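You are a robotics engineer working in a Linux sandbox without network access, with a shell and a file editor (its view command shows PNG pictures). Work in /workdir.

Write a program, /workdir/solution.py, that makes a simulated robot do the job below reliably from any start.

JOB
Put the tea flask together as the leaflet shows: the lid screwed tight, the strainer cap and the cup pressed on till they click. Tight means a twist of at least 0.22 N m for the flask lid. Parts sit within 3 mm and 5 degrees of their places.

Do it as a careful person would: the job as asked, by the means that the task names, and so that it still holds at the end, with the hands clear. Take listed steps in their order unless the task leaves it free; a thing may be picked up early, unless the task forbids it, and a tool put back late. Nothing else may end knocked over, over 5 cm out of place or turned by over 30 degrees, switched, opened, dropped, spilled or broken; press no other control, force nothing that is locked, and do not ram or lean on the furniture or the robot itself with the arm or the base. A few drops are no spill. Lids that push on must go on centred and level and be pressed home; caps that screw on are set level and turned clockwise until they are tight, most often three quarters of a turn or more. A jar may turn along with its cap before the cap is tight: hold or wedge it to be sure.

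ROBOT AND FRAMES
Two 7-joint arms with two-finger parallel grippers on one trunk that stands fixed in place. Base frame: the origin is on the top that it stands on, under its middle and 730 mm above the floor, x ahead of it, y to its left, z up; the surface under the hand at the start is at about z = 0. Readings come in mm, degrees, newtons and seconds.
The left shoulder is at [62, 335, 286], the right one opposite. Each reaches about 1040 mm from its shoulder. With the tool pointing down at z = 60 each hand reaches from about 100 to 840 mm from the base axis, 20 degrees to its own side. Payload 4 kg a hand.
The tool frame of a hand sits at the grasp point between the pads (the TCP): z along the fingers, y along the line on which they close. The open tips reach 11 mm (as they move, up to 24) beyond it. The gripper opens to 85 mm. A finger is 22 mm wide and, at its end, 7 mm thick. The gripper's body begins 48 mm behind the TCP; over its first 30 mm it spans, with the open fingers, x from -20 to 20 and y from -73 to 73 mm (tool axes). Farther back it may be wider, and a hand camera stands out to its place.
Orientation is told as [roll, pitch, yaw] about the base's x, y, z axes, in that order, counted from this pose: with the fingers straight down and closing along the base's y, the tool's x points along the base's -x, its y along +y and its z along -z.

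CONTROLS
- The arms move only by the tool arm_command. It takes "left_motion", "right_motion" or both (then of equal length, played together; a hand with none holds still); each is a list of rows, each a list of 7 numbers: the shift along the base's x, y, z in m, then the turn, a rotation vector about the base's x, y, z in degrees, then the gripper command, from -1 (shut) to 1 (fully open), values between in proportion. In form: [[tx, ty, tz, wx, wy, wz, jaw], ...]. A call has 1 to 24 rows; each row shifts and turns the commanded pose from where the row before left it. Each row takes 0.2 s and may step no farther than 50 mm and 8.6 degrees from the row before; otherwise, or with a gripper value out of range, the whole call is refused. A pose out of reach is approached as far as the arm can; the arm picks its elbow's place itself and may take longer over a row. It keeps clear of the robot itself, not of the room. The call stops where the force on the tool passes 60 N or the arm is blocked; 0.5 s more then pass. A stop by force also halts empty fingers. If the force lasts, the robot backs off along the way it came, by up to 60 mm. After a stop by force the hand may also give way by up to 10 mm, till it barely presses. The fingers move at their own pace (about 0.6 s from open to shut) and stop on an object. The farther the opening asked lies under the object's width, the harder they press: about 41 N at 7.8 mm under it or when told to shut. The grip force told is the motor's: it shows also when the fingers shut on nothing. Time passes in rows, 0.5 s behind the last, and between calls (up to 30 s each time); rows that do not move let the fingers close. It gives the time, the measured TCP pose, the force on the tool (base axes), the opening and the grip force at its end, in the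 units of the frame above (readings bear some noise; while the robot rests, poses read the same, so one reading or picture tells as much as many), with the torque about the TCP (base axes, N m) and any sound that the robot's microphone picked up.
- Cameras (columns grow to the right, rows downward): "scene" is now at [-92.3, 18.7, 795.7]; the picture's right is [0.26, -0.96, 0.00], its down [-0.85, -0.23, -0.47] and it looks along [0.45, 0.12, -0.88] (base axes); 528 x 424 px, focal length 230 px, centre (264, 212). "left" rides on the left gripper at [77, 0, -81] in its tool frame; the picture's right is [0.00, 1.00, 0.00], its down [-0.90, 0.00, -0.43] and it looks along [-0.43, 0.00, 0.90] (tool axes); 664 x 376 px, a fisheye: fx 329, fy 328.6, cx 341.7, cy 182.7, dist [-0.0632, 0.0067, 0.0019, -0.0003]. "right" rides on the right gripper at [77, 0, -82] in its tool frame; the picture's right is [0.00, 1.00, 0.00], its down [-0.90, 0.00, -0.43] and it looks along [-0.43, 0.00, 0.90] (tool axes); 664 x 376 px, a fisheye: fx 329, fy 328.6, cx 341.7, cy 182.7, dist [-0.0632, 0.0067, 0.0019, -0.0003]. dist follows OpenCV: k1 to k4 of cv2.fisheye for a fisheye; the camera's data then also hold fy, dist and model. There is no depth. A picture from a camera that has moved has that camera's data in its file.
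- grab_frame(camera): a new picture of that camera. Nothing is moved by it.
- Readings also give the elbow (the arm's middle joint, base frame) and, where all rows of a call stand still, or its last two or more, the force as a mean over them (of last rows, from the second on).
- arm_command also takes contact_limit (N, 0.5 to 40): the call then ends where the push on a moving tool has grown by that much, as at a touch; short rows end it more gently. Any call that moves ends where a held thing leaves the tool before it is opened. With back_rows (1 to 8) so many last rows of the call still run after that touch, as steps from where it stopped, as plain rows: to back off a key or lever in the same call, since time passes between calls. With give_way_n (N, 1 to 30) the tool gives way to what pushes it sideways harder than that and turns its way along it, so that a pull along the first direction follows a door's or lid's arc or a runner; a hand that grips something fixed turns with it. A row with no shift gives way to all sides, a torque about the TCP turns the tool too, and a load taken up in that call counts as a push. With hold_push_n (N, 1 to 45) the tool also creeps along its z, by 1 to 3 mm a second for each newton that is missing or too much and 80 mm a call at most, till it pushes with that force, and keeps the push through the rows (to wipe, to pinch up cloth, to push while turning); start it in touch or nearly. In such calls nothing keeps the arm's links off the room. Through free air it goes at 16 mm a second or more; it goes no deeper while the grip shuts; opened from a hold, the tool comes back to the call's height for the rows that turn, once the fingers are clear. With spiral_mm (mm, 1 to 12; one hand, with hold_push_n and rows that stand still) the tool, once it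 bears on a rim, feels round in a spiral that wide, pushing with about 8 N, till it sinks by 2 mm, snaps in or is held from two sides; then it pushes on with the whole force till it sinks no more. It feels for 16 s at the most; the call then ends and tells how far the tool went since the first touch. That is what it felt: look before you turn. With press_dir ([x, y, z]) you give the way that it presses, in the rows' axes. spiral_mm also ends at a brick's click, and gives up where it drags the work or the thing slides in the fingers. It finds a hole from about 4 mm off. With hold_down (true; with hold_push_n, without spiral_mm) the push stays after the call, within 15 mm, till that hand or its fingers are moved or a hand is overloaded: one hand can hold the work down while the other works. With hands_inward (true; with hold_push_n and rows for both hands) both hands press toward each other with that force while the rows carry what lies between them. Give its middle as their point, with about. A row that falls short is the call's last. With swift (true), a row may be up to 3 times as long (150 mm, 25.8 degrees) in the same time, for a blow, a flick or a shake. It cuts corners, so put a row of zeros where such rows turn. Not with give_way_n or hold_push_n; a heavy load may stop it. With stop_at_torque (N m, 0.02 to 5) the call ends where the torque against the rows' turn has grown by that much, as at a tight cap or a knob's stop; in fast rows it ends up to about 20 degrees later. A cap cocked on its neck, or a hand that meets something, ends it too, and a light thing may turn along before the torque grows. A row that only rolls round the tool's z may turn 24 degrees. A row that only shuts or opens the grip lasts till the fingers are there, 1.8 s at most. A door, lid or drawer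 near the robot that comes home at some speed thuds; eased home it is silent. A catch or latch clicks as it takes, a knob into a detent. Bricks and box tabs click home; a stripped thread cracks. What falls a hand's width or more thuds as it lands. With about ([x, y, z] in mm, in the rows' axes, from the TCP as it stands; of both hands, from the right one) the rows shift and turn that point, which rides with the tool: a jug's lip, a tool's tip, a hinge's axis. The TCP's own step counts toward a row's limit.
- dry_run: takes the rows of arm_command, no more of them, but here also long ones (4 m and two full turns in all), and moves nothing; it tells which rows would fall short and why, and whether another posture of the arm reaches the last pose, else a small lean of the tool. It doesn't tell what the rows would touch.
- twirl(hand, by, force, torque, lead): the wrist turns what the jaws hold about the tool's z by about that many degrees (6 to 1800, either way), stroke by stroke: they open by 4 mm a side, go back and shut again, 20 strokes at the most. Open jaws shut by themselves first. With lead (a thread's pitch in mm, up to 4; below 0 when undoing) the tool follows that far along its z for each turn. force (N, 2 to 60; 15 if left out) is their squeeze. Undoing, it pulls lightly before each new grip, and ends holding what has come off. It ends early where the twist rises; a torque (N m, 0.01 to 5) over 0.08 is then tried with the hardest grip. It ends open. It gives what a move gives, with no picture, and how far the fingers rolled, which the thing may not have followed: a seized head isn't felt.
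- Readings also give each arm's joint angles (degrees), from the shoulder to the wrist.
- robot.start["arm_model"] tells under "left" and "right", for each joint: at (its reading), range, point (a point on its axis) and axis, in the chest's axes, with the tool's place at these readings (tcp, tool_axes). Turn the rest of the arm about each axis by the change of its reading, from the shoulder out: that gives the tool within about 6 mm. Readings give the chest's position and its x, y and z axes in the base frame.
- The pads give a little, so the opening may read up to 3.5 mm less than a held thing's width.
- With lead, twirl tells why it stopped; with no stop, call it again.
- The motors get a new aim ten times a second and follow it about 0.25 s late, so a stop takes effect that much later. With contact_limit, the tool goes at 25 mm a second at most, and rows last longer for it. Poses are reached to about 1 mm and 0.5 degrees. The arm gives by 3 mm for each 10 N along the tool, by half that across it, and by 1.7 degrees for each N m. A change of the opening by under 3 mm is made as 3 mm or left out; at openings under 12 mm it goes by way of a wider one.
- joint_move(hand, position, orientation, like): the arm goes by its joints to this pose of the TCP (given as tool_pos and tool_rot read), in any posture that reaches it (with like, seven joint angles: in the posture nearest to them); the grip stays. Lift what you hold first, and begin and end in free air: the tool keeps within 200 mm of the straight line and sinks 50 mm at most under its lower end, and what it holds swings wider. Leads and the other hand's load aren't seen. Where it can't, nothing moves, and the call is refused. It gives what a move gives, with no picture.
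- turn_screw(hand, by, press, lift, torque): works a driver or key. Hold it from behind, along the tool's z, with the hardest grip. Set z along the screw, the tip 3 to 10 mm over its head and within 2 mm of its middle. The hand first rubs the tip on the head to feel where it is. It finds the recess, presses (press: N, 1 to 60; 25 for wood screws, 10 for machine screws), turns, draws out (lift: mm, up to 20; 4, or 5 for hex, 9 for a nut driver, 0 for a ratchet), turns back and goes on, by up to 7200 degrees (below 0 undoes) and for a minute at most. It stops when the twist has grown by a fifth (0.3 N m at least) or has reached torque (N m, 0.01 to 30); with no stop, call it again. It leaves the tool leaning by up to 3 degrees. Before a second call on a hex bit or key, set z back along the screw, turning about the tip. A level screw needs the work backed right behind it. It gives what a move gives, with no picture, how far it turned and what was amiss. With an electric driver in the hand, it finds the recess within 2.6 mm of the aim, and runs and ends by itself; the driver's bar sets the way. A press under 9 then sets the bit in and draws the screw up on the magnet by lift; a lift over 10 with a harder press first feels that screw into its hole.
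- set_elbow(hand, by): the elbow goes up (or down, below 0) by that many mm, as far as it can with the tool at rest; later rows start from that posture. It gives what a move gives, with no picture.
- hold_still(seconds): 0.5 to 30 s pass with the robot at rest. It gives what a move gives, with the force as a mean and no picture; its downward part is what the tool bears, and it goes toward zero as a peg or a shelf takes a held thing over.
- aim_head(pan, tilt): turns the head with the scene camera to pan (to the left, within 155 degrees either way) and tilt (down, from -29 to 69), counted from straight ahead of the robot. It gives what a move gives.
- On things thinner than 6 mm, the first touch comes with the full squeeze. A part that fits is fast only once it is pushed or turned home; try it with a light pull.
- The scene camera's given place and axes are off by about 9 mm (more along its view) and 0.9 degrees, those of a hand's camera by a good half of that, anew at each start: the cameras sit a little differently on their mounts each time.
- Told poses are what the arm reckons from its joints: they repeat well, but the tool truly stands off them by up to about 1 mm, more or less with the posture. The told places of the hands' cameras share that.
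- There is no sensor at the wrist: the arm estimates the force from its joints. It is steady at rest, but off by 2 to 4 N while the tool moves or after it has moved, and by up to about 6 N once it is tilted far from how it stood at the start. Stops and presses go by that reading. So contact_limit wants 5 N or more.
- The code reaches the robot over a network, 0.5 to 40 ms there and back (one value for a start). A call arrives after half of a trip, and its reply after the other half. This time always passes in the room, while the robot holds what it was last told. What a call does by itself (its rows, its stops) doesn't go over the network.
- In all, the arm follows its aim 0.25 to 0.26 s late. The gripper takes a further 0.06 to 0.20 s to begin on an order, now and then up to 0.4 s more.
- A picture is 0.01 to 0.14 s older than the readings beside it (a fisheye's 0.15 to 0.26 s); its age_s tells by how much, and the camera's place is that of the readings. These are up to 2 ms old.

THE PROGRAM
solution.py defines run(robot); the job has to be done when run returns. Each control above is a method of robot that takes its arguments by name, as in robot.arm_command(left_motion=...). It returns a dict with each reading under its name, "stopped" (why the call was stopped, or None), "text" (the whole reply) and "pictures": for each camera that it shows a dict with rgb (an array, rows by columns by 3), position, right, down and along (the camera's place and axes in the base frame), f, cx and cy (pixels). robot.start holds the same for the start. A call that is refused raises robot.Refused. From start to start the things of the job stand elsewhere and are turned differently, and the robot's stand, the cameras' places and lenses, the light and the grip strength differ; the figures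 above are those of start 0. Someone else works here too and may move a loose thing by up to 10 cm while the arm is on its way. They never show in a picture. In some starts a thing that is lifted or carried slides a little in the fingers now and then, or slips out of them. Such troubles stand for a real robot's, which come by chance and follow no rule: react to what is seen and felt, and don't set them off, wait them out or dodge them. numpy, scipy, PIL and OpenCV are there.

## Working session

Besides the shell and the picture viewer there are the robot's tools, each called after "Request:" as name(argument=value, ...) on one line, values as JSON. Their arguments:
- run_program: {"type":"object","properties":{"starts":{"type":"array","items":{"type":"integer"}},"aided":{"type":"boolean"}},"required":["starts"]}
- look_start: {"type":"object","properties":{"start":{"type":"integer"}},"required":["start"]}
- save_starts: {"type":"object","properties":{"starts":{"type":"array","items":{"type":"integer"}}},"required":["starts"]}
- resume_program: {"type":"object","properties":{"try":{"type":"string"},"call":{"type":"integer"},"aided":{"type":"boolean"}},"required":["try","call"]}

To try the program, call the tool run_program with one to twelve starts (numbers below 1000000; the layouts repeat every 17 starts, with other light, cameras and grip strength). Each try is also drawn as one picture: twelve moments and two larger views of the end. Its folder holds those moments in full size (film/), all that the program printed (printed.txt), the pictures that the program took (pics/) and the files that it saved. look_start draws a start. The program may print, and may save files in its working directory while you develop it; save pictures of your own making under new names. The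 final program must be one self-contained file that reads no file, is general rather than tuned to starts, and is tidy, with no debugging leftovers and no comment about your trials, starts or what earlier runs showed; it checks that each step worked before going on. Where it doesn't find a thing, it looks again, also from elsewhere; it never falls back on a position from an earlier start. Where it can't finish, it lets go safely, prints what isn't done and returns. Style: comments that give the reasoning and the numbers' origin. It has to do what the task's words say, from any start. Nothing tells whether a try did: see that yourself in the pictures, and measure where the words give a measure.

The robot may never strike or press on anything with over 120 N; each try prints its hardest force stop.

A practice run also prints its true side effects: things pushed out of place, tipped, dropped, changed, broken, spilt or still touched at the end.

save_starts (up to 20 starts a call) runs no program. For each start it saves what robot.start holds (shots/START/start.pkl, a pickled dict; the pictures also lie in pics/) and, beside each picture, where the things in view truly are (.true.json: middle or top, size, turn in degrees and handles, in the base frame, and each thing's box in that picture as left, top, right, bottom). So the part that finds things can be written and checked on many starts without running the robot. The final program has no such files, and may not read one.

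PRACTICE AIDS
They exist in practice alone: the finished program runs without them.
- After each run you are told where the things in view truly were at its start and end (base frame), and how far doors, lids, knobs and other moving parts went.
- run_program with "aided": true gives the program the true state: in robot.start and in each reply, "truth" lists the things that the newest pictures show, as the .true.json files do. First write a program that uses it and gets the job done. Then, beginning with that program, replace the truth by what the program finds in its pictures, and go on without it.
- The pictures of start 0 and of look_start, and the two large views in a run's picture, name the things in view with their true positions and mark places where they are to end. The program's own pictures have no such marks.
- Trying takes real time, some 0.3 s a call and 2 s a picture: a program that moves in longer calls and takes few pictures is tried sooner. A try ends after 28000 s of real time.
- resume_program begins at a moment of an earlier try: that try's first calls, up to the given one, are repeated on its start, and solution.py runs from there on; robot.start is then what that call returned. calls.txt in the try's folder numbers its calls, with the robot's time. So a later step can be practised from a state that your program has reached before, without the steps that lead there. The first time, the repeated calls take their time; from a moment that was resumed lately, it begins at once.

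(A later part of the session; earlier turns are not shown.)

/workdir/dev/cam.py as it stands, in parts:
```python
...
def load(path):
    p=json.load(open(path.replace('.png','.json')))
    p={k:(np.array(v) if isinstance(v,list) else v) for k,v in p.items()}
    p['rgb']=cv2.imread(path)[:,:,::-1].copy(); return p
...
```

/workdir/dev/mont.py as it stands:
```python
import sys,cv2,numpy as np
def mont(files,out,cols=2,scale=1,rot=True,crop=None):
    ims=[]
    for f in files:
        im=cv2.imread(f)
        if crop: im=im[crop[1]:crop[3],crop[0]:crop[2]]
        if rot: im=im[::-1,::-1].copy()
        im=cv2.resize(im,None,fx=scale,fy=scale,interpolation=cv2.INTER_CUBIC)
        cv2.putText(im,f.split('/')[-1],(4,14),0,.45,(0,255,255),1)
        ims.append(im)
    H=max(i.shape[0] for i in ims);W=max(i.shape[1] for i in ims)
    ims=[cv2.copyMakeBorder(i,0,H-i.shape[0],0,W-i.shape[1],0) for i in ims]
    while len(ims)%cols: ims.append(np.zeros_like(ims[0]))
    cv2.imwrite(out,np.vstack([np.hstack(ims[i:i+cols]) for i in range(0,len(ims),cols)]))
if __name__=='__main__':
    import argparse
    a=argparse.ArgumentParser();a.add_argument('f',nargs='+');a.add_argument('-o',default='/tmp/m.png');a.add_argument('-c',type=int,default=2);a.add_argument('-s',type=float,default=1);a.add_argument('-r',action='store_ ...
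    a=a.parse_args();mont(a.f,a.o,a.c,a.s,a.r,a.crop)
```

Request:
run_program(starts=[0,4,9], aided=true)

```text
start 0: the program ran to its end; ended at 278 s after 206 calls; force stops 0; side effects: tf seal is still touched; tf lid is still touched; picture: runs/020_start0/film.png
truly, at the start (base frame, mm): tea flask middle [215.0, -107.0, 74.0], turned -49.0 degrees; seal ring middle [206.0, 72.0, 5.0], turned -58.0 degrees; tea strainer middle [92.0, 0.0, 33.0], turned -74.0 degrees; strainer cap middle [262.0, 204.0, 11.0], turned -75.0 degrees; flask lid middle [319.0, 84.0, 27.0], turned -98.0 degrees; flask cup middle [186.0, 169.0, 20.0], turned 178.0 degrees; guest cup middle [430.0, -233.0, 36.0], turned -86.0 degrees; guest cup middle [428.0, -330.0, 36.0], turned 51.0 degrees; tall guest glass middle [342.0, -233.0, 50.0], turned 99.0 degrees; dimpled guest glass middle [345.0, -330.0, 28.0], turned 50.0 degrees; flask leaflet middle [512.0, 113.0, 133.0], turned -94.0 degrees; dimpled guest glass middle [260.0, -238.0, 28.0], turned 37.0 degrees; guest cup middle [261.0, -325.0, 36.0], turned -50.0 degrees; guest cup middle [174.0, -233.0, 36.0], turned 111.0 degrees; dimpled guest glass middle [175.0, -329.0, 28.0], turned 99.0 degrees; guest set leaflet middle [557.0, -635.0, 160.0], turned -90.0 degrees
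truly, at the end (base frame, mm): tea flask middle [216.0, -105.0, 91.0], turned -39.0 degrees; seal ring middle [216.0, -105.0, 143.0], turned 61.0 degrees; tea strainer middle [215.0, -105.0, 142.0], turned -9.0 degrees; strainer cap middle [215.0, -105.0, 180.0], turned -78.0 degrees; flask lid middle [216.0, -104.0, 177.0], turned -60.0 degrees; flask cup middle [186.0, 169.0, 20.0], turned 178.0 degrees; guest cup middle [174.0, -233.0, 36.0], turned 111.0 degrees; dimpled guest glass middle [260.0, -238.0, 28.0], turned 37.0 degrees; tall guest glass middle [342.0, -233.0, 50.0], turned 99.0 degrees; guest cup middle [261.0, -325.0, 36.0], turned -50.0 degrees; dimpled guest glass middle [175.0, -329.0, 28.0], turned 99.0 degrees; guest cup middle [430.0, -233.0, 36.0], turned -86.0 degrees; dimpled guest glass middle [345.0, -330.0, 28.0], turned 50.0 degrees; guest cup middle [428.0, -330.0, 36.0], turned 51.0 degrees; wire guard middle [130.0, 800.0, 145.0], turned -90.0 degrees; flask leaflet middle [512.0, 113.0, 133.0], turned -94.0 degrees
seal ring t 48.0
  down 0 119.9
strainer t 88.0
  SLID ['check_load', 'sight_flask'] strainer [ 1.9  0.  -4.3] tilt 2 [214.0, -109.0, 227.0] w 40.4 t 120.9
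  SLID ['check_load', 'sight_flask'] strainer [ 0.2  0.2 -0.4] tilt 2 [188.0, -146.0, 227.0] w 40.4 t 121.9
  SLID ['check_load', 'set_on'] strainer [-0.3  0.2  0.1] tilt 2 [215.0, -107.0, 189.0] w 40.4 t 123.3
  SLID ['check_load', 'set_on'] strainer [ 0.2  0.3 -0. ] tilt 2 [216.0, -107.0, 137.0] w 40.4 t 127.2
  down 0 104.5
strainer cap t 129.2
  down 0 153.6
  push 12 [ 0.1 -1.4 12.4] [ 0.   0.1 -0.1] False
  push 18 [-0.9 -2.3 18. ] [0.4 0.7 0. ] False
  push 24 [-1.6 -2.7 25.5] [ 0.4  0.5 -0.1] False
  push 30 [-2.4 -3.6 30.6] [ 0.7  0.9 -0.1] False
  push 36 [-1.4 -5.5 37.6] [0.9 1.6 0.1] False
  push 41 [-1.8 -5.  40.1] [1.  1.4 0.1] False
  push 45 [-1.9 -5.4 45.1] [1.2 1.9 0.1] False
  touch top 174.00105036089468
lid t 186.2
  down 0 138.1
  stroke 0 51.2 None [ 215.8 -106.1  162.3] 150 [ 1.9 -1.2  9.7] [] 0.0 ([215.0, -106.0, 74.0], 0, -53.0, [136.0, 189.0], 'rel', 162.0)
  stroke 1 50.4 None [ 215.3 -105.6  160.5] 150 [-1.3 -1.7 13. ] [] 0.0 ([215.0, -105.0, 74.0], 0, -53.0, [135.0, 188.0], 'rel', 12.0)
  stroke 2 50.8 None [ 215.8 -103.9  153.9] 174 [-1.  -7.3 40.7] [-0.06  0.01 -0.07  0.03 -0.07 -0.01] -0.03 ([215.0, -103.0, 74.0], 0, -54.0, [133.0, 186.0], 'rel', 194.0)
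  TROUBLE the right hand stayed 3 mm short of a pose (None) 277.6 []

start 4: the program ran to its end; ended at 292 s after 215 calls; force stops 0; side effects: tf seal is still touched; tf lid is still touched; picture: runs/020_start4/film.png
truly, at the start (base frame, mm): tea flask middle [304.0, -108.0, 74.0], turned -77.0 degrees; seal ring middle [466.0, -86.0, 5.0], turned 3.0 degrees; tea strainer middle [534.0, -187.0, 33.0], turned -32.0 degrees; strainer cap middle [480.0, 12.0, 11.0], turned 169.0 degrees; flask lid middle [197.0, -106.0, 27.0], turned 79.0 degrees; flask cup middle [563.0, -58.0, 20.0], turned 151.0 degrees; flask leaflet middle [434.0, 171.0, 133.0], turned 2.0 degrees; tall guest glass middle [733.0, 42.0, 50.0], turned -171.0 degrees; dimpled guest glass middle [738.0, -40.0, 28.0], turned 127.0 degrees; guest cup middle [733.0, -126.0, 36.0], turned -159.0 degrees; guest cup middle [733.0, 130.0, 36.0], turned 4.0 degrees; guest cup middle [825.0, -39.0, 36.0], turned 40.0 degrees; dimpled guest glass middle [830.0, 45.0, 28.0], turned 140.0 degrees; dimpled guest glass middle [829.0, -125.0, 28.0], turned -171.0 degrees; guest cup middle [829.0, 128.0, 36.0], turned 141.0 degrees
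truly, at the end (base frame, mm): tea flask middle [305.0, -105.0, 91.0], turned -49.0 degrees; seal ring middle [305.0, -104.0, 144.0], turned 138.0 degrees; tea strainer middle [305.0, -105.0, 143.0], turned 24.0 degrees; strainer cap middle [305.0, -105.0, 181.0], turned -160.0 degrees; flask lid middle [305.0, -105.0, 178.0], turned 107.0 degrees; flask cup middle [563.0, -58.0, 20.0], turned 151.0 degrees; flask leaflet middle [434.0, 171.0, 133.0], turned 2.0 degrees; cracked propeller middle [-65.0, -170.0, 16.0], turned 20.0 degrees; guest cup middle [733.0, -126.0, 36.0], turned -159.0 degrees
seal ring t 48.0
  TROUBLE the hand missed the seal ring (touched False, width 0.0) 73.6 []
  now {'name': 'seal ring', 'centre': [466.0, -86.0, 5.0], 'size': [54.0, 54.0, 10.0], 'yaw': 3.0, 'tilt': 0, 'foot_top_z': [0.0, 10.0]}
  MOVED seal ring [466.0, -86.0, 5.0] -> [385.0, -122.0, 5.0] tilt 0 t 79.2 ['look_round', 'inspect']
  down 0 119.9
strainer t 112.5
  down 0 101.6
strainer cap t 151.4
  down 0 154.4
  push 12 [-0.3  0.1 11.6] [ 0.3 -0.1 -0.2] False
  push 18 [-0.4 -0.9 16.8] [ 0.1  0.  -1.4] True
  touch top 175.60105036089465
lid t 198.1
  down 0 138.7
  stroke 0 51.1 None [ 304.4 -107.4  162. ] 150 [-0.3 -2.1 11.7] [] 0.0 ([304.0, -107.0, 74.0], 0, -78.0, [136.0, 189.0], 'rel', 351.0)
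  stroke 1 50.8 None [ 303.8 -106.9  160.6] 150 [-0.3 -0.8  9.8] [] 0.0 ([304.0, -106.0, 74.0], 0, -80.0, [135.0, 188.0], 'rel', 203.0)
  stroke 2 50.4 None [ 304.9 -105.6  154.3] 174 [-2.4 -5.5 43.2] [0.3  0.2  0.16 0.27 0.36 0.31] 0.27 ([304.0, -105.0, 74.0], 0, -80.0, [133.0, 186.0], 'rel', 27.0)
  TROUBLE the right hand stayed 4 mm short of a pose (None) 291.9 []

start 9: the program ran to its end; ended at 138 s after 129 calls; force stops 0; side effects: tf flask is still touched; tf seal is still touched; picture: runs/020_start9/film.png
truly, at the start (base frame, mm): tea flask middle [266.0, 594.0, 74.0], turned -95.0 degrees; seal ring middle [241.0, 760.0, 5.0], turned 147.0 degrees; tea strainer middle [135.0, 661.0, 33.0], turned -161.0 degrees; strainer cap middle [344.0, 803.0, 11.0], turned 69.0 degrees; flask lid middle [270.0, 442.0, 27.0], turned 125.0 degrees; flask cup middle [111.0, 559.0, 20.0], turned -105.0 degrees; small tray middle [330.0, 35.0, 9.0], turned -90.0 degrees; guest set leaflet middle [607.0, -85.0, 160.0], turned -90.0 degrees; dimpled guest glass middle [395.0, 220.0, 28.0], turned 50.0 degrees; guest cup middle [311.0, 225.0, 36.0], turned -50.0 degrees; guest cup middle [478.0, 220.0, 36.0], turned 51.0 degrees; dimpled guest glass middle [226.0, 221.0, 28.0], turned 99.0 degrees; tall guest glass middle [393.0, 317.0, 50.0], turned 99.0 degrees; dimpled guest glass middle [310.0, 312.0, 28.0], turned 37.0 degrees; guest cup middle [480.0, 317.0, 36.0], turned -86.0 degrees; guest cup middle [224.0, 317.0, 36.0], turned 111.0 degrees
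truly, at the end (base frame, mm): tea flask middle [265.0, 594.0, 74.0], turned -95.0 degrees; seal ring middle [264.0, 595.0, 131.0], turned 153.0 degrees; tea strainer middle [135.0, 661.0, 33.0], turned -161.0 degrees; strainer cap middle [344.0, 803.0, 11.0], turned 69.0 degrees; flask lid middle [270.0, 442.0, 27.0], turned 125.0 degrees; flask cup middle [111.0, 559.0, 20.0], turned -105.0 degrees; guest cup middle [224.0, 317.0, 36.0], turned 111.0 degrees; dimpled guest glass middle [310.0, 312.0, 28.0], turned 37.0 degrees; tall guest glass middle [393.0, 317.0, 50.0], turned 99.0 degrees; flask leaflet middle [536.0, 777.0, 133.0], turned -96.0 degrees; guest cup middle [480.0, 317.0, 36.0], turned -86.0 degrees; guest set leaflet middle [607.0, -85.0, 160.0], turned -90.0 degrees; guest cup middle [311.0, 225.0, 36.0], turned -50.0 degrees; dimpled guest glass middle [226.0, 221.0, 28.0], turned 99.0 degrees; small tray middle [330.0, 35.0, 9.0], turned -90.0 degrees; dimpled guest glass middle [395.0, 220.0, 28.0], turned 50.0 degrees
seal ring t 33.9
  TROUBLE the seal ring slipped out of the fingers 57.9 ['heard: thud']
  lost at [250.8 693.2 253.7] 0.0
  MOVED seal ring [241.0, 760.0, 73.0] -> [249.0, 716.0, 6.0] tilt 0 t 57.9 []
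  .. [249.0, 716.0, 6.0] 0
  .. []
  .. [249.0, 716.0, 5.0] 0
  .. []
  now {'name': 'seal ring', 'centre': [249.0, 716.0, 5.0], 'size': [54.0, 54.0, 10.0], 'yaw': 165.0, 'tilt': 0, 'foot_top_z': [0.0, 10.0]}
  SLID ['check_load', 'sight_flask'] seal ring [-0.1  0.1 -4.3] tilt 0 [267.0, 594.0, 248.0] w 52.8 t 97.0
  SLID ['check_load', 'sight_flask'] seal ring [ 0.8  0.5 -2.8] tilt 0 [267.0, 594.0, 251.0] w 52.8 t 100.0
  down 0 125.9
  down 1 124.9
  down 2 126.2
  down 3 124.9
  down 4 124.9
  down 5 147.9
  down 6 125.1
  down 7 148.2
  down 8 148.0
  down 9 126.5
  TROUBLE the seal ring does not go on 138.2 []
```

```bash
cd /workdir; tail -n +1 runs/020_*/printed.txt
```

```text
==> runs/020_start0/printed.txt <==
seal ring t 48.0
  down 0 119.9
strainer t 88.0
  SLID ['check_load', 'sight_flask'] strainer [ 1.9  0.  -4.3] tilt 2 [214.0, -109.0, 227.0] w 40.4 t 120.9
  SLID ['check_load', 'sight_flask'] strainer [ 0.2  0.2 -0.4] tilt 2 [188.0, -146.0, 227.0] w 40.4 t 121.9
  SLID ['check_load', 'set_on'] strainer [-0.3  0.2  0.1] tilt 2 [215.0, -107.0, 189.0] w 40.4 t 123.3
  SLID ['check_load', 'set_on'] strainer [ 0.2  0.3 -0. ] tilt 2 [216.0, -107.0, 137.0] w 40.4 t 127.2
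  down 0 104.5
strainer cap t 129.2
  down 0 153.6
  push 12 [ 0.1 -1.4 12.4] [ 0.   0.1 -0.1] False
  push 18 [-0.9 -2.3 18. ] [0.4 0.7 0. ] False
  push 24 [-1.6 -2.7 25.5] [ 0.4  0.5 -0.1] False
  push 30 [-2.4 -3.6 30.6] [ 0.7  0.9 -0.1] False
  push 36 [-1.4 -5.5 37.6] [0.9 1.6 0.1] False
  push 41 [-1.8 -5.  40.1] [1.  1.4 0.1] False
  push 45 [-1.9 -5.4 45.1] [1.2 1.9 0.1] False
  touch top 174.00105036089468
lid t 186.2
  down 0 138.1
  stroke 0 51.2 None [ 215.8 -106.1  162.3] 150 [ 1.9 -1.2  9.7] [] 0.0 ([215.0, -106.0, 74.0], 0, -53.0, [136.0, 189.0], 'rel', 162.0)
  stroke 1 50.4 None [ 215.3 -105.6  160.5] 150 [-1.3 -1.7 13. ] [] 0.0 ([215.0, -105.0, 74.0], 0, -53.0, [135.0, 188.0], 'rel', 12.0)
  stroke 2 50.8 None [ 215.8 -103.9  153.9] 174 [-1.  -7.3 40.7] [-0.06  0.01 -0.07  0.03 -0.07 -0.01] -0.03 ([215.0, -103.0, 74.0], 0, -54.0, [133.0, 186.0], 'rel', 194.0)
  TROUBLE the right hand stayed 3 mm short of a pose (None) 277.6 []

==> runs/020_start4/printed.txt <==
seal ring t 48.0
  TROUBLE the hand missed the seal ring (touched False, width 0.0) 73.6 []
  now {'name': 'seal ring', 'centre': [466.0, -86.0, 5.0], 'size': [54.0, 54.0, 10.0], 'yaw': 3.0, 'tilt': 0, 'foot_top_z': [0.0, 10.0]}
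  MOVED seal ring [466.0, -86.0, 5.0] -> [385.0, -122.0, 5.0] tilt 0 t 79.2 ['look_round', 'inspect']
  down 0 119.9
strainer t 112.5
  down 0 101.6
strainer cap t 151.4
  down 0 154.4
  push 12 [-0.3  0.1 11.6] [ 0.3 -0.1 -0.2] False
  push 18 [-0.4 -0.9 16.8] [ 0.1  0.  -1.4] True
  touch top 175.60105036089465
lid t 198.1
  down 0 138.7
  stroke 0 51.1 None [ 304.4 -107.4  162. ] 150 [-0.3 -2.1 11.7] [] 0.0 ([304.0, -107.0, 74.0], 0, -78.0, [136.0, 189.0], 'rel', 351.0)
  stroke 1 50.8 None [ 303.8 -106.9  160.6] 150 [-0.3 -0.8  9.8] [] 0.0 ([304.0, -106.0, 74.0], 0, -80.0, [135.0, 188.0], 'rel', 203.0)
  stroke 2 50.4 None [ 304.9 -105.6  154.3] 174 [-2.4 -5.5 43.2] [0.3  0.2  0.16 0.27 0.36 0.31] 0.27 ([304.0, -105.0, 74.0], 0, -80.0, [133.0, 186.0], 'rel', 27.0)
  TROUBLE the right hand stayed 4 mm short of a pose (None) 291.9 []

==> runs/020_start9/printed.txt <==
seal ring t 33.9
  TROUBLE the seal ring slipped out of the fingers 57.9 ['heard: thud']
  lost at [250.8 693.2 253.7] 0.0
  MOVED seal ring [241.0, 760.0, 73.0] -> [249.0, 716.0, 6.0] tilt 0 t 57.9 []
  .. [249.0, 716.0, 6.0] 0
  .. []
  .. [249.0, 716.0, 5.0] 0
  .. []
  now {'name': 'seal ring', 'centre': [249.0, 716.0, 5.0], 'size': [54.0, 54.0, 10.0], 'yaw': 165.0, 'tilt': 0, 'foot_top_z': [0.0, 10.0]}
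  SLID ['check_load', 'sight_flask'] seal ring [-0.1  0.1 -4.3] tilt 0 [267.0, 594.0, 248.0] w 52.8 t 97.0
  SLID ['check_load', 'sight_flask'] seal ring [ 0.8  0.5 -2.8] tilt 0 [267.0, 594.0, 251.0] w 52.8 t 100.0
  down 0 125.9
  down 1 124.9
  down 2 126.2
  down 3 124.9
  down 4 124.9
  down 5 147.9
  down 6 125.1
  down 7 148.2
  down 8 148.0
  down 9 126.5
  TROUBLE the seal ring does not go on 138.2 []
```

View /workdir/runs/020_start4/film.png

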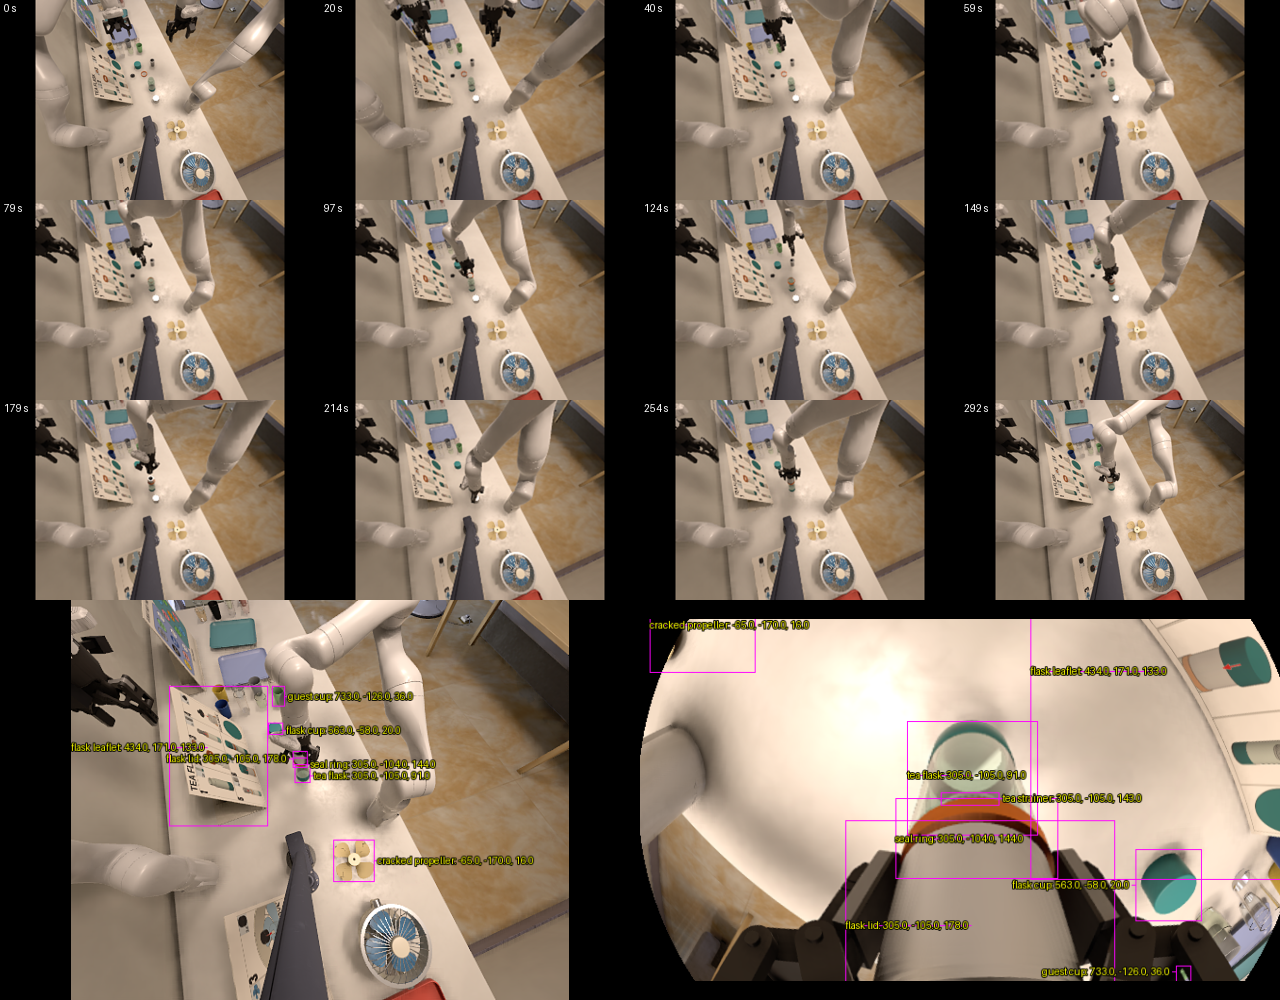

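```bash
cd /workdir/runs/020_start9 && python3 -c "
import json
v=json.load(open('views.json'))
for x in v[14:]: print(x['n'],x['tag'][:2],x['part'],x['side'],x['tcp'],[round(a) for a in x['pose'][3:]],x['width'],x['clock'],[(t['centre'],t['tilt'],t['foot_top_z']) for t in x['truth'] if t['name'] in ('seal ring','tea flask')])
"; python3 ../../dev/mont.py v017.png v018.png v027.png v028.png v029.png v030.png v031.png v032.png v033.png -o /tmp/m.png -c 3 -s 1.5 --crop 150 60 550 376
```

```text
14 ['look_round', 'inspect'] seal ring left [239.2, 759.9, 170.0] [137, 0] 85.1 36.6 [([266.0, 594.0, 74.0], 0, [0.0, 148.0]), ([241.0, 760.0, 5.0], 0, [0.0, 10.0])]
15 ['look_round', 'inspect'] seal ring left [240.2, 760.0, 170.0] [247, 0] 85.1 41.4 [([266.0, 594.0, 74.0], 0, [0.0, 148.0]), ([241.0, 760.0, 5.0], 0, [0.0, 10.0])]
16 ['look_round', 'inspect'] seal ring left [241.3, 759.7, 169.7] [357, 0] 85.1 44.7 [([266.0, 594.0, 74.0], 0, [0.0, 148.0]), ([241.0, 760.0, 5.0], 0, [0.0, 10.0])]
17 ['fetch', 'fit'] seal ring left [240.7, 760.1, 76.2] [247, 0] 85.1 49.4 [([266.0, 594.0, 74.0], 0, [0.0, 148.0]), ([241.0, 760.0, 5.0], 0, [0.0, 10.0])]
18 ['fetch', 'fit'] seal ring left [240.5, 759.5, 22.2] [247, 0] 53.2 54.2 [([266.0, 594.0, 74.0], 0, [0.0, 148.0]), ([241.0, 760.0, 5.0], 0, [0.0, 10.0])]
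19 ['check_load', 'fetch'] seal ring left [240.5, 759.9, 90.1] [247, 0] 53.2 55.7 [([266.0, 594.0, 74.0], 0, [0.0, 148.0]), ([241.0, 760.0, 73.0], 0, [68.0, 78.0])]
20 [] None left [250.8, 693.2, 253.7] [277, 0] 0.0 57.9 [([266.0, 594.0, 74.0], 0, [0.0, 148.0]), ([249.0, 716.0, 6.0], 0, [0.0, 11.0])]
21 [] None left [251.0, 693.1, 253.7] [277, 0] 0.0 59.5 [([266.0, 594.0, 74.0], 0, [0.0, 148.0]), ([249.0, 716.0, 5.0], 0, [0.0, 10.0])]
22 ['look_round'] None left [250.6, 693.5, 260.1] [352, 0] 84.7 65.6 [([266.0, 594.0, 74.0], 0, [0.0, 148.0]), ([249.0, 716.0, 5.0], 0, [0.0, 10.0])]
23 ['look_round'] None left [251.0, 693.3, 260.1] [242, 0] 84.7 69.0 [([266.0, 594.0, 74.0], 0, [0.0, 148.0]), ([249.0, 716.0, 5.0], 0, [0.0, 10.0])]
24 ['look_round'] None left [250.8, 693.3, 260.2] [132, 0] 84.7 72.3 [([266.0, 594.0, 74.0], 0, [0.0, 148.0]), ([249.0, 716.0, 5.0], 0, [0.0, 10.0])]
25 ['look_round', 'inspect'] seal ring left [249.3, 716.7, 169.6] [134, 0] 84.7 74.4 [([266.0, 594.0, 74.0], 0, [0.0, 148.0]), ([249.0, 716.0, 5.0], 0, [0.0, 10.0])]
26 ['look_round', 'inspect'] seal ring left [249.4, 716.4, 169.8] [244, 0] 84.7 77.8 [([266.0, 594.0, 74.0], 0, [0.0, 148.0]), ([249.0, 716.0, 5.0], 0, [0.0, 10.0])]
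27 ['look_round', 'inspect'] seal ring left [249.5, 716.5, 169.9] [354, 0] 84.7 81.2 [([266.0, 594.0, 74.0], 0, [0.0, 148.0]), ([249.0, 716.0, 5.0], 0, [0.0, 10.0])]
28 ['fetch', 'fit'] seal ring left [248.8, 715.9, 76.0] [244, 0] 84.7 87.3 [([266.0, 594.0, 74.0], 0, [0.0, 148.0]), ([249.0, 716.0, 5.0], 0, [0.0, 10.0])]
29 ['fetch', 'fit'] seal ring left [249.3, 716.3, 21.3] [244, 0] 52.8 91.9 [([266.0, 594.0, 74.0], 0, [0.0, 148.0]), ([250.0, 716.0, 5.0], 0, [0.0, 10.0])]
30 ['check_load', 'fetch'] seal ring left [249.4, 716.2, 90.1] [244, 0] 52.8 93.5 [([266.0, 594.0, 74.0], 0, [0.0, 148.0]), ([250.0, 716.0, 74.0], 0, [69.0, 79.0])]
31 ['check_load', 'sight_flask'] seal ring left [266.6, 594.2, 260.0] [322, 0] 52.8 97.0 [([266.0, 594.0, 74.0], 0, [0.0, 148.0]), ([267.0, 594.0, 248.0], 0, [243.0, 253.0])]
32 ['check_load', 'sight_flask'] seal ring left [266.4, 594.1, 260.2] [232, 0] 52.8 100.0 [([266.0, 594.0, 74.0], 0, [0.0, 148.0]), ([267.0, 594.0, 251.0], 0, [245.0, 256.0])]
33 ['check_load', 'sight_flask'] seal ring left [238.3, 558.4, 259.4] [232, 0] 52.8 100.8 [([266.0, 594.0, 74.0], 0, [0.0, 148.0]), ([239.0, 558.0, 250.0], 0, [245.0, 255.0])]
34 ['check_load', 'set_on'] seal ring left [265.6, 594.2, 169.5] [232, 0] 52.8 102.5 [([266.0, 594.0, 74.0], 0, [0.0, 148.0]), ([266.0, 594.0, 160.0], 0, [155.0, 165.0])]
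35 ['check_load', 'set_on'] seal ring left [266.0, 594.2, 140.1] [232, 0] 52.8 105.3 [([266.0, 594.0, 74.0], 0, [0.0, 148.0]), ([267.0, 594.0, 131.0], 0, [126.0, 136.0])]
36 ['check_load', 'set_on'] seal ring left [265.5, 594.2, 170.2] [232, 0] 52.8 106.5 [([266.0, 594.0, 74.0], 0, [0.0, 148.0]), ([266.0, 594.0, 161.0], 0, [156.0, 166.0])]
37 ['check_load', 'set_on'] seal ring left [265.2, 594.4, 139.1] [232, 0] 52.8 109.3 [([266.0, 594.0, 74.0], 0, [0.0, 148.0]), ([266.0, 594.0, 130.0], 0, [125.0, 135.0])]
38 ['check_load', 'set_on'] seal ring left [266.0, 592.1, 170.1] [232, 0] 52.8 110.5 [([266.0, 594.0, 74.0], 0, [0.0, 148.0]), ([267.0, 592.0, 161.0], 0, [155.0, 166.0])]
39 ['check_load', 'set_on'] seal ring left [265.8, 593.6, 140.4] [232, 0] 52.8 113.3 [([266.0, 594.0, 74.0], 0, [0.0, 148.0]), ([266.0, 593.0, 131.0], 0, [126.0, 136.0])]
40 ['check_load', 'set_on'] seal ring left [266.7, 595.2, 170.3] [232, 0] 52.8 114.5 [([266.0, 594.0, 74.0], 0, [0.0, 148.0]), ([267.0, 595.0, 161.0], 0, [156.0, 166.0])]
41 ['check_load', 'set_on'] seal ring left [266.3, 595.5, 139.1] [232, 0] 52.8 117.4 [([266.0, 594.0, 74.0], 0, [0.0, 148.0]), ([267.0, 595.0, 130.0], 0, [125.0, 135.0])]
42 ['check_load', 'set_on'] seal ring left [264.3, 593.5, 170.3] [232, 0] 52.8 118.5 [([266.0, 594.0, 74.0], 0, [0.0, 148.0]), ([265.0, 593.0, 161.0], 0, [156.0, 166.0])]
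43 ['check_load', 'set_on'] seal ring left [264.4, 593.6, 139.1] [232, 0] 52.8 121.4 [([266.0, 594.0, 74.0], 0, [0.0, 148.0]), ([265.0, 593.0, 130.0], 0, [124.0, 135.0])]
44 ['check_load', 'set_on'] seal ring left [268.0, 592.8, 170.2] [232, 0] 52.8 122.6 [([266.0, 594.0, 74.0], 0, [0.0, 148.0]), ([268.0, 592.0, 161.0], 0, [156.0, 166.0])]
45 ['check_load', 'set_on'] seal ring left [268.1, 593.0, 162.1] [232, 0] 52.8 124.5 [([266.0, 594.0, 74.0], 0, [0.0, 148.0]), ([268.0, 593.0, 153.0], 0, [148.0, 158.0])]
46 ['check_load', 'set_on'] seal ring left [264.9, 596.0, 170.3] [232, 0] 52.8 125.5 [([266.0, 594.0, 74.0], 0, [0.0, 148.0]), ([265.0, 596.0, 161.0], 0, [156.0, 166.0])]
47 ['check_load', 'set_on'] seal ring left [265.7, 595.5, 139.3] [232, 0] 52.8 128.4 [([265.0, 594.0, 74.0], 0, [0.0, 148.0]), ([266.0, 595.0, 130.0], 1, [125.0, 135.0])]
48 ['check_load', 'set_on'] seal ring left [264.8, 591.4, 170.3] [232, 0] 52.8 129.6 [([265.0, 594.0, 74.0], 0, [0.0, 148.0]), ([265.0, 591.0, 161.0], 1, [156.0, 166.0])]
49 ['check_load', 'set_on'] seal ring left [264.8, 591.6, 162.4] [232, 0] 52.8 131.5 [([265.0, 594.0, 74.0], 0, [0.0, 148.0]), ([265.0, 591.0, 153.0], 0, [148.0, 158.0])]
50 ['check_load', 'set_on'] seal ring left [269.0, 594.4, 170.2] [232, 0] 52.8 132.4 [([265.0, 594.0, 74.0], 0, [0.0, 148.0]), ([269.0, 594.0, 161.0], 0, [156.0, 166.0])]
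51 ['check_load', 'set_on'] seal ring left [269.4, 595.2, 162.2] [232, 0] 52.8 134.4 [([265.0, 594.0, 74.0], 0, [0.0, 148.0]), ([270.0, 595.0, 153.0], 1, [148.0, 158.0])]
52 ['check_load', 'set_on'] seal ring left [263.6, 595.3, 170.4] [232, 0] 52.8 135.3 [([265.0, 594.0, 74.0], 0, [0.0, 148.0]), ([264.0, 595.0, 161.0], 1, [156.0, 166.0])]
53 ['check_load', 'set_on'] seal ring left [264.0, 595.3, 140.7] [232, 0] 52.8 138.2 [([265.0, 594.0, 74.0], 0, [0.0, 148.0]), ([264.0, 595.0, 131.0], 0, [126.0, 136.0])]
```

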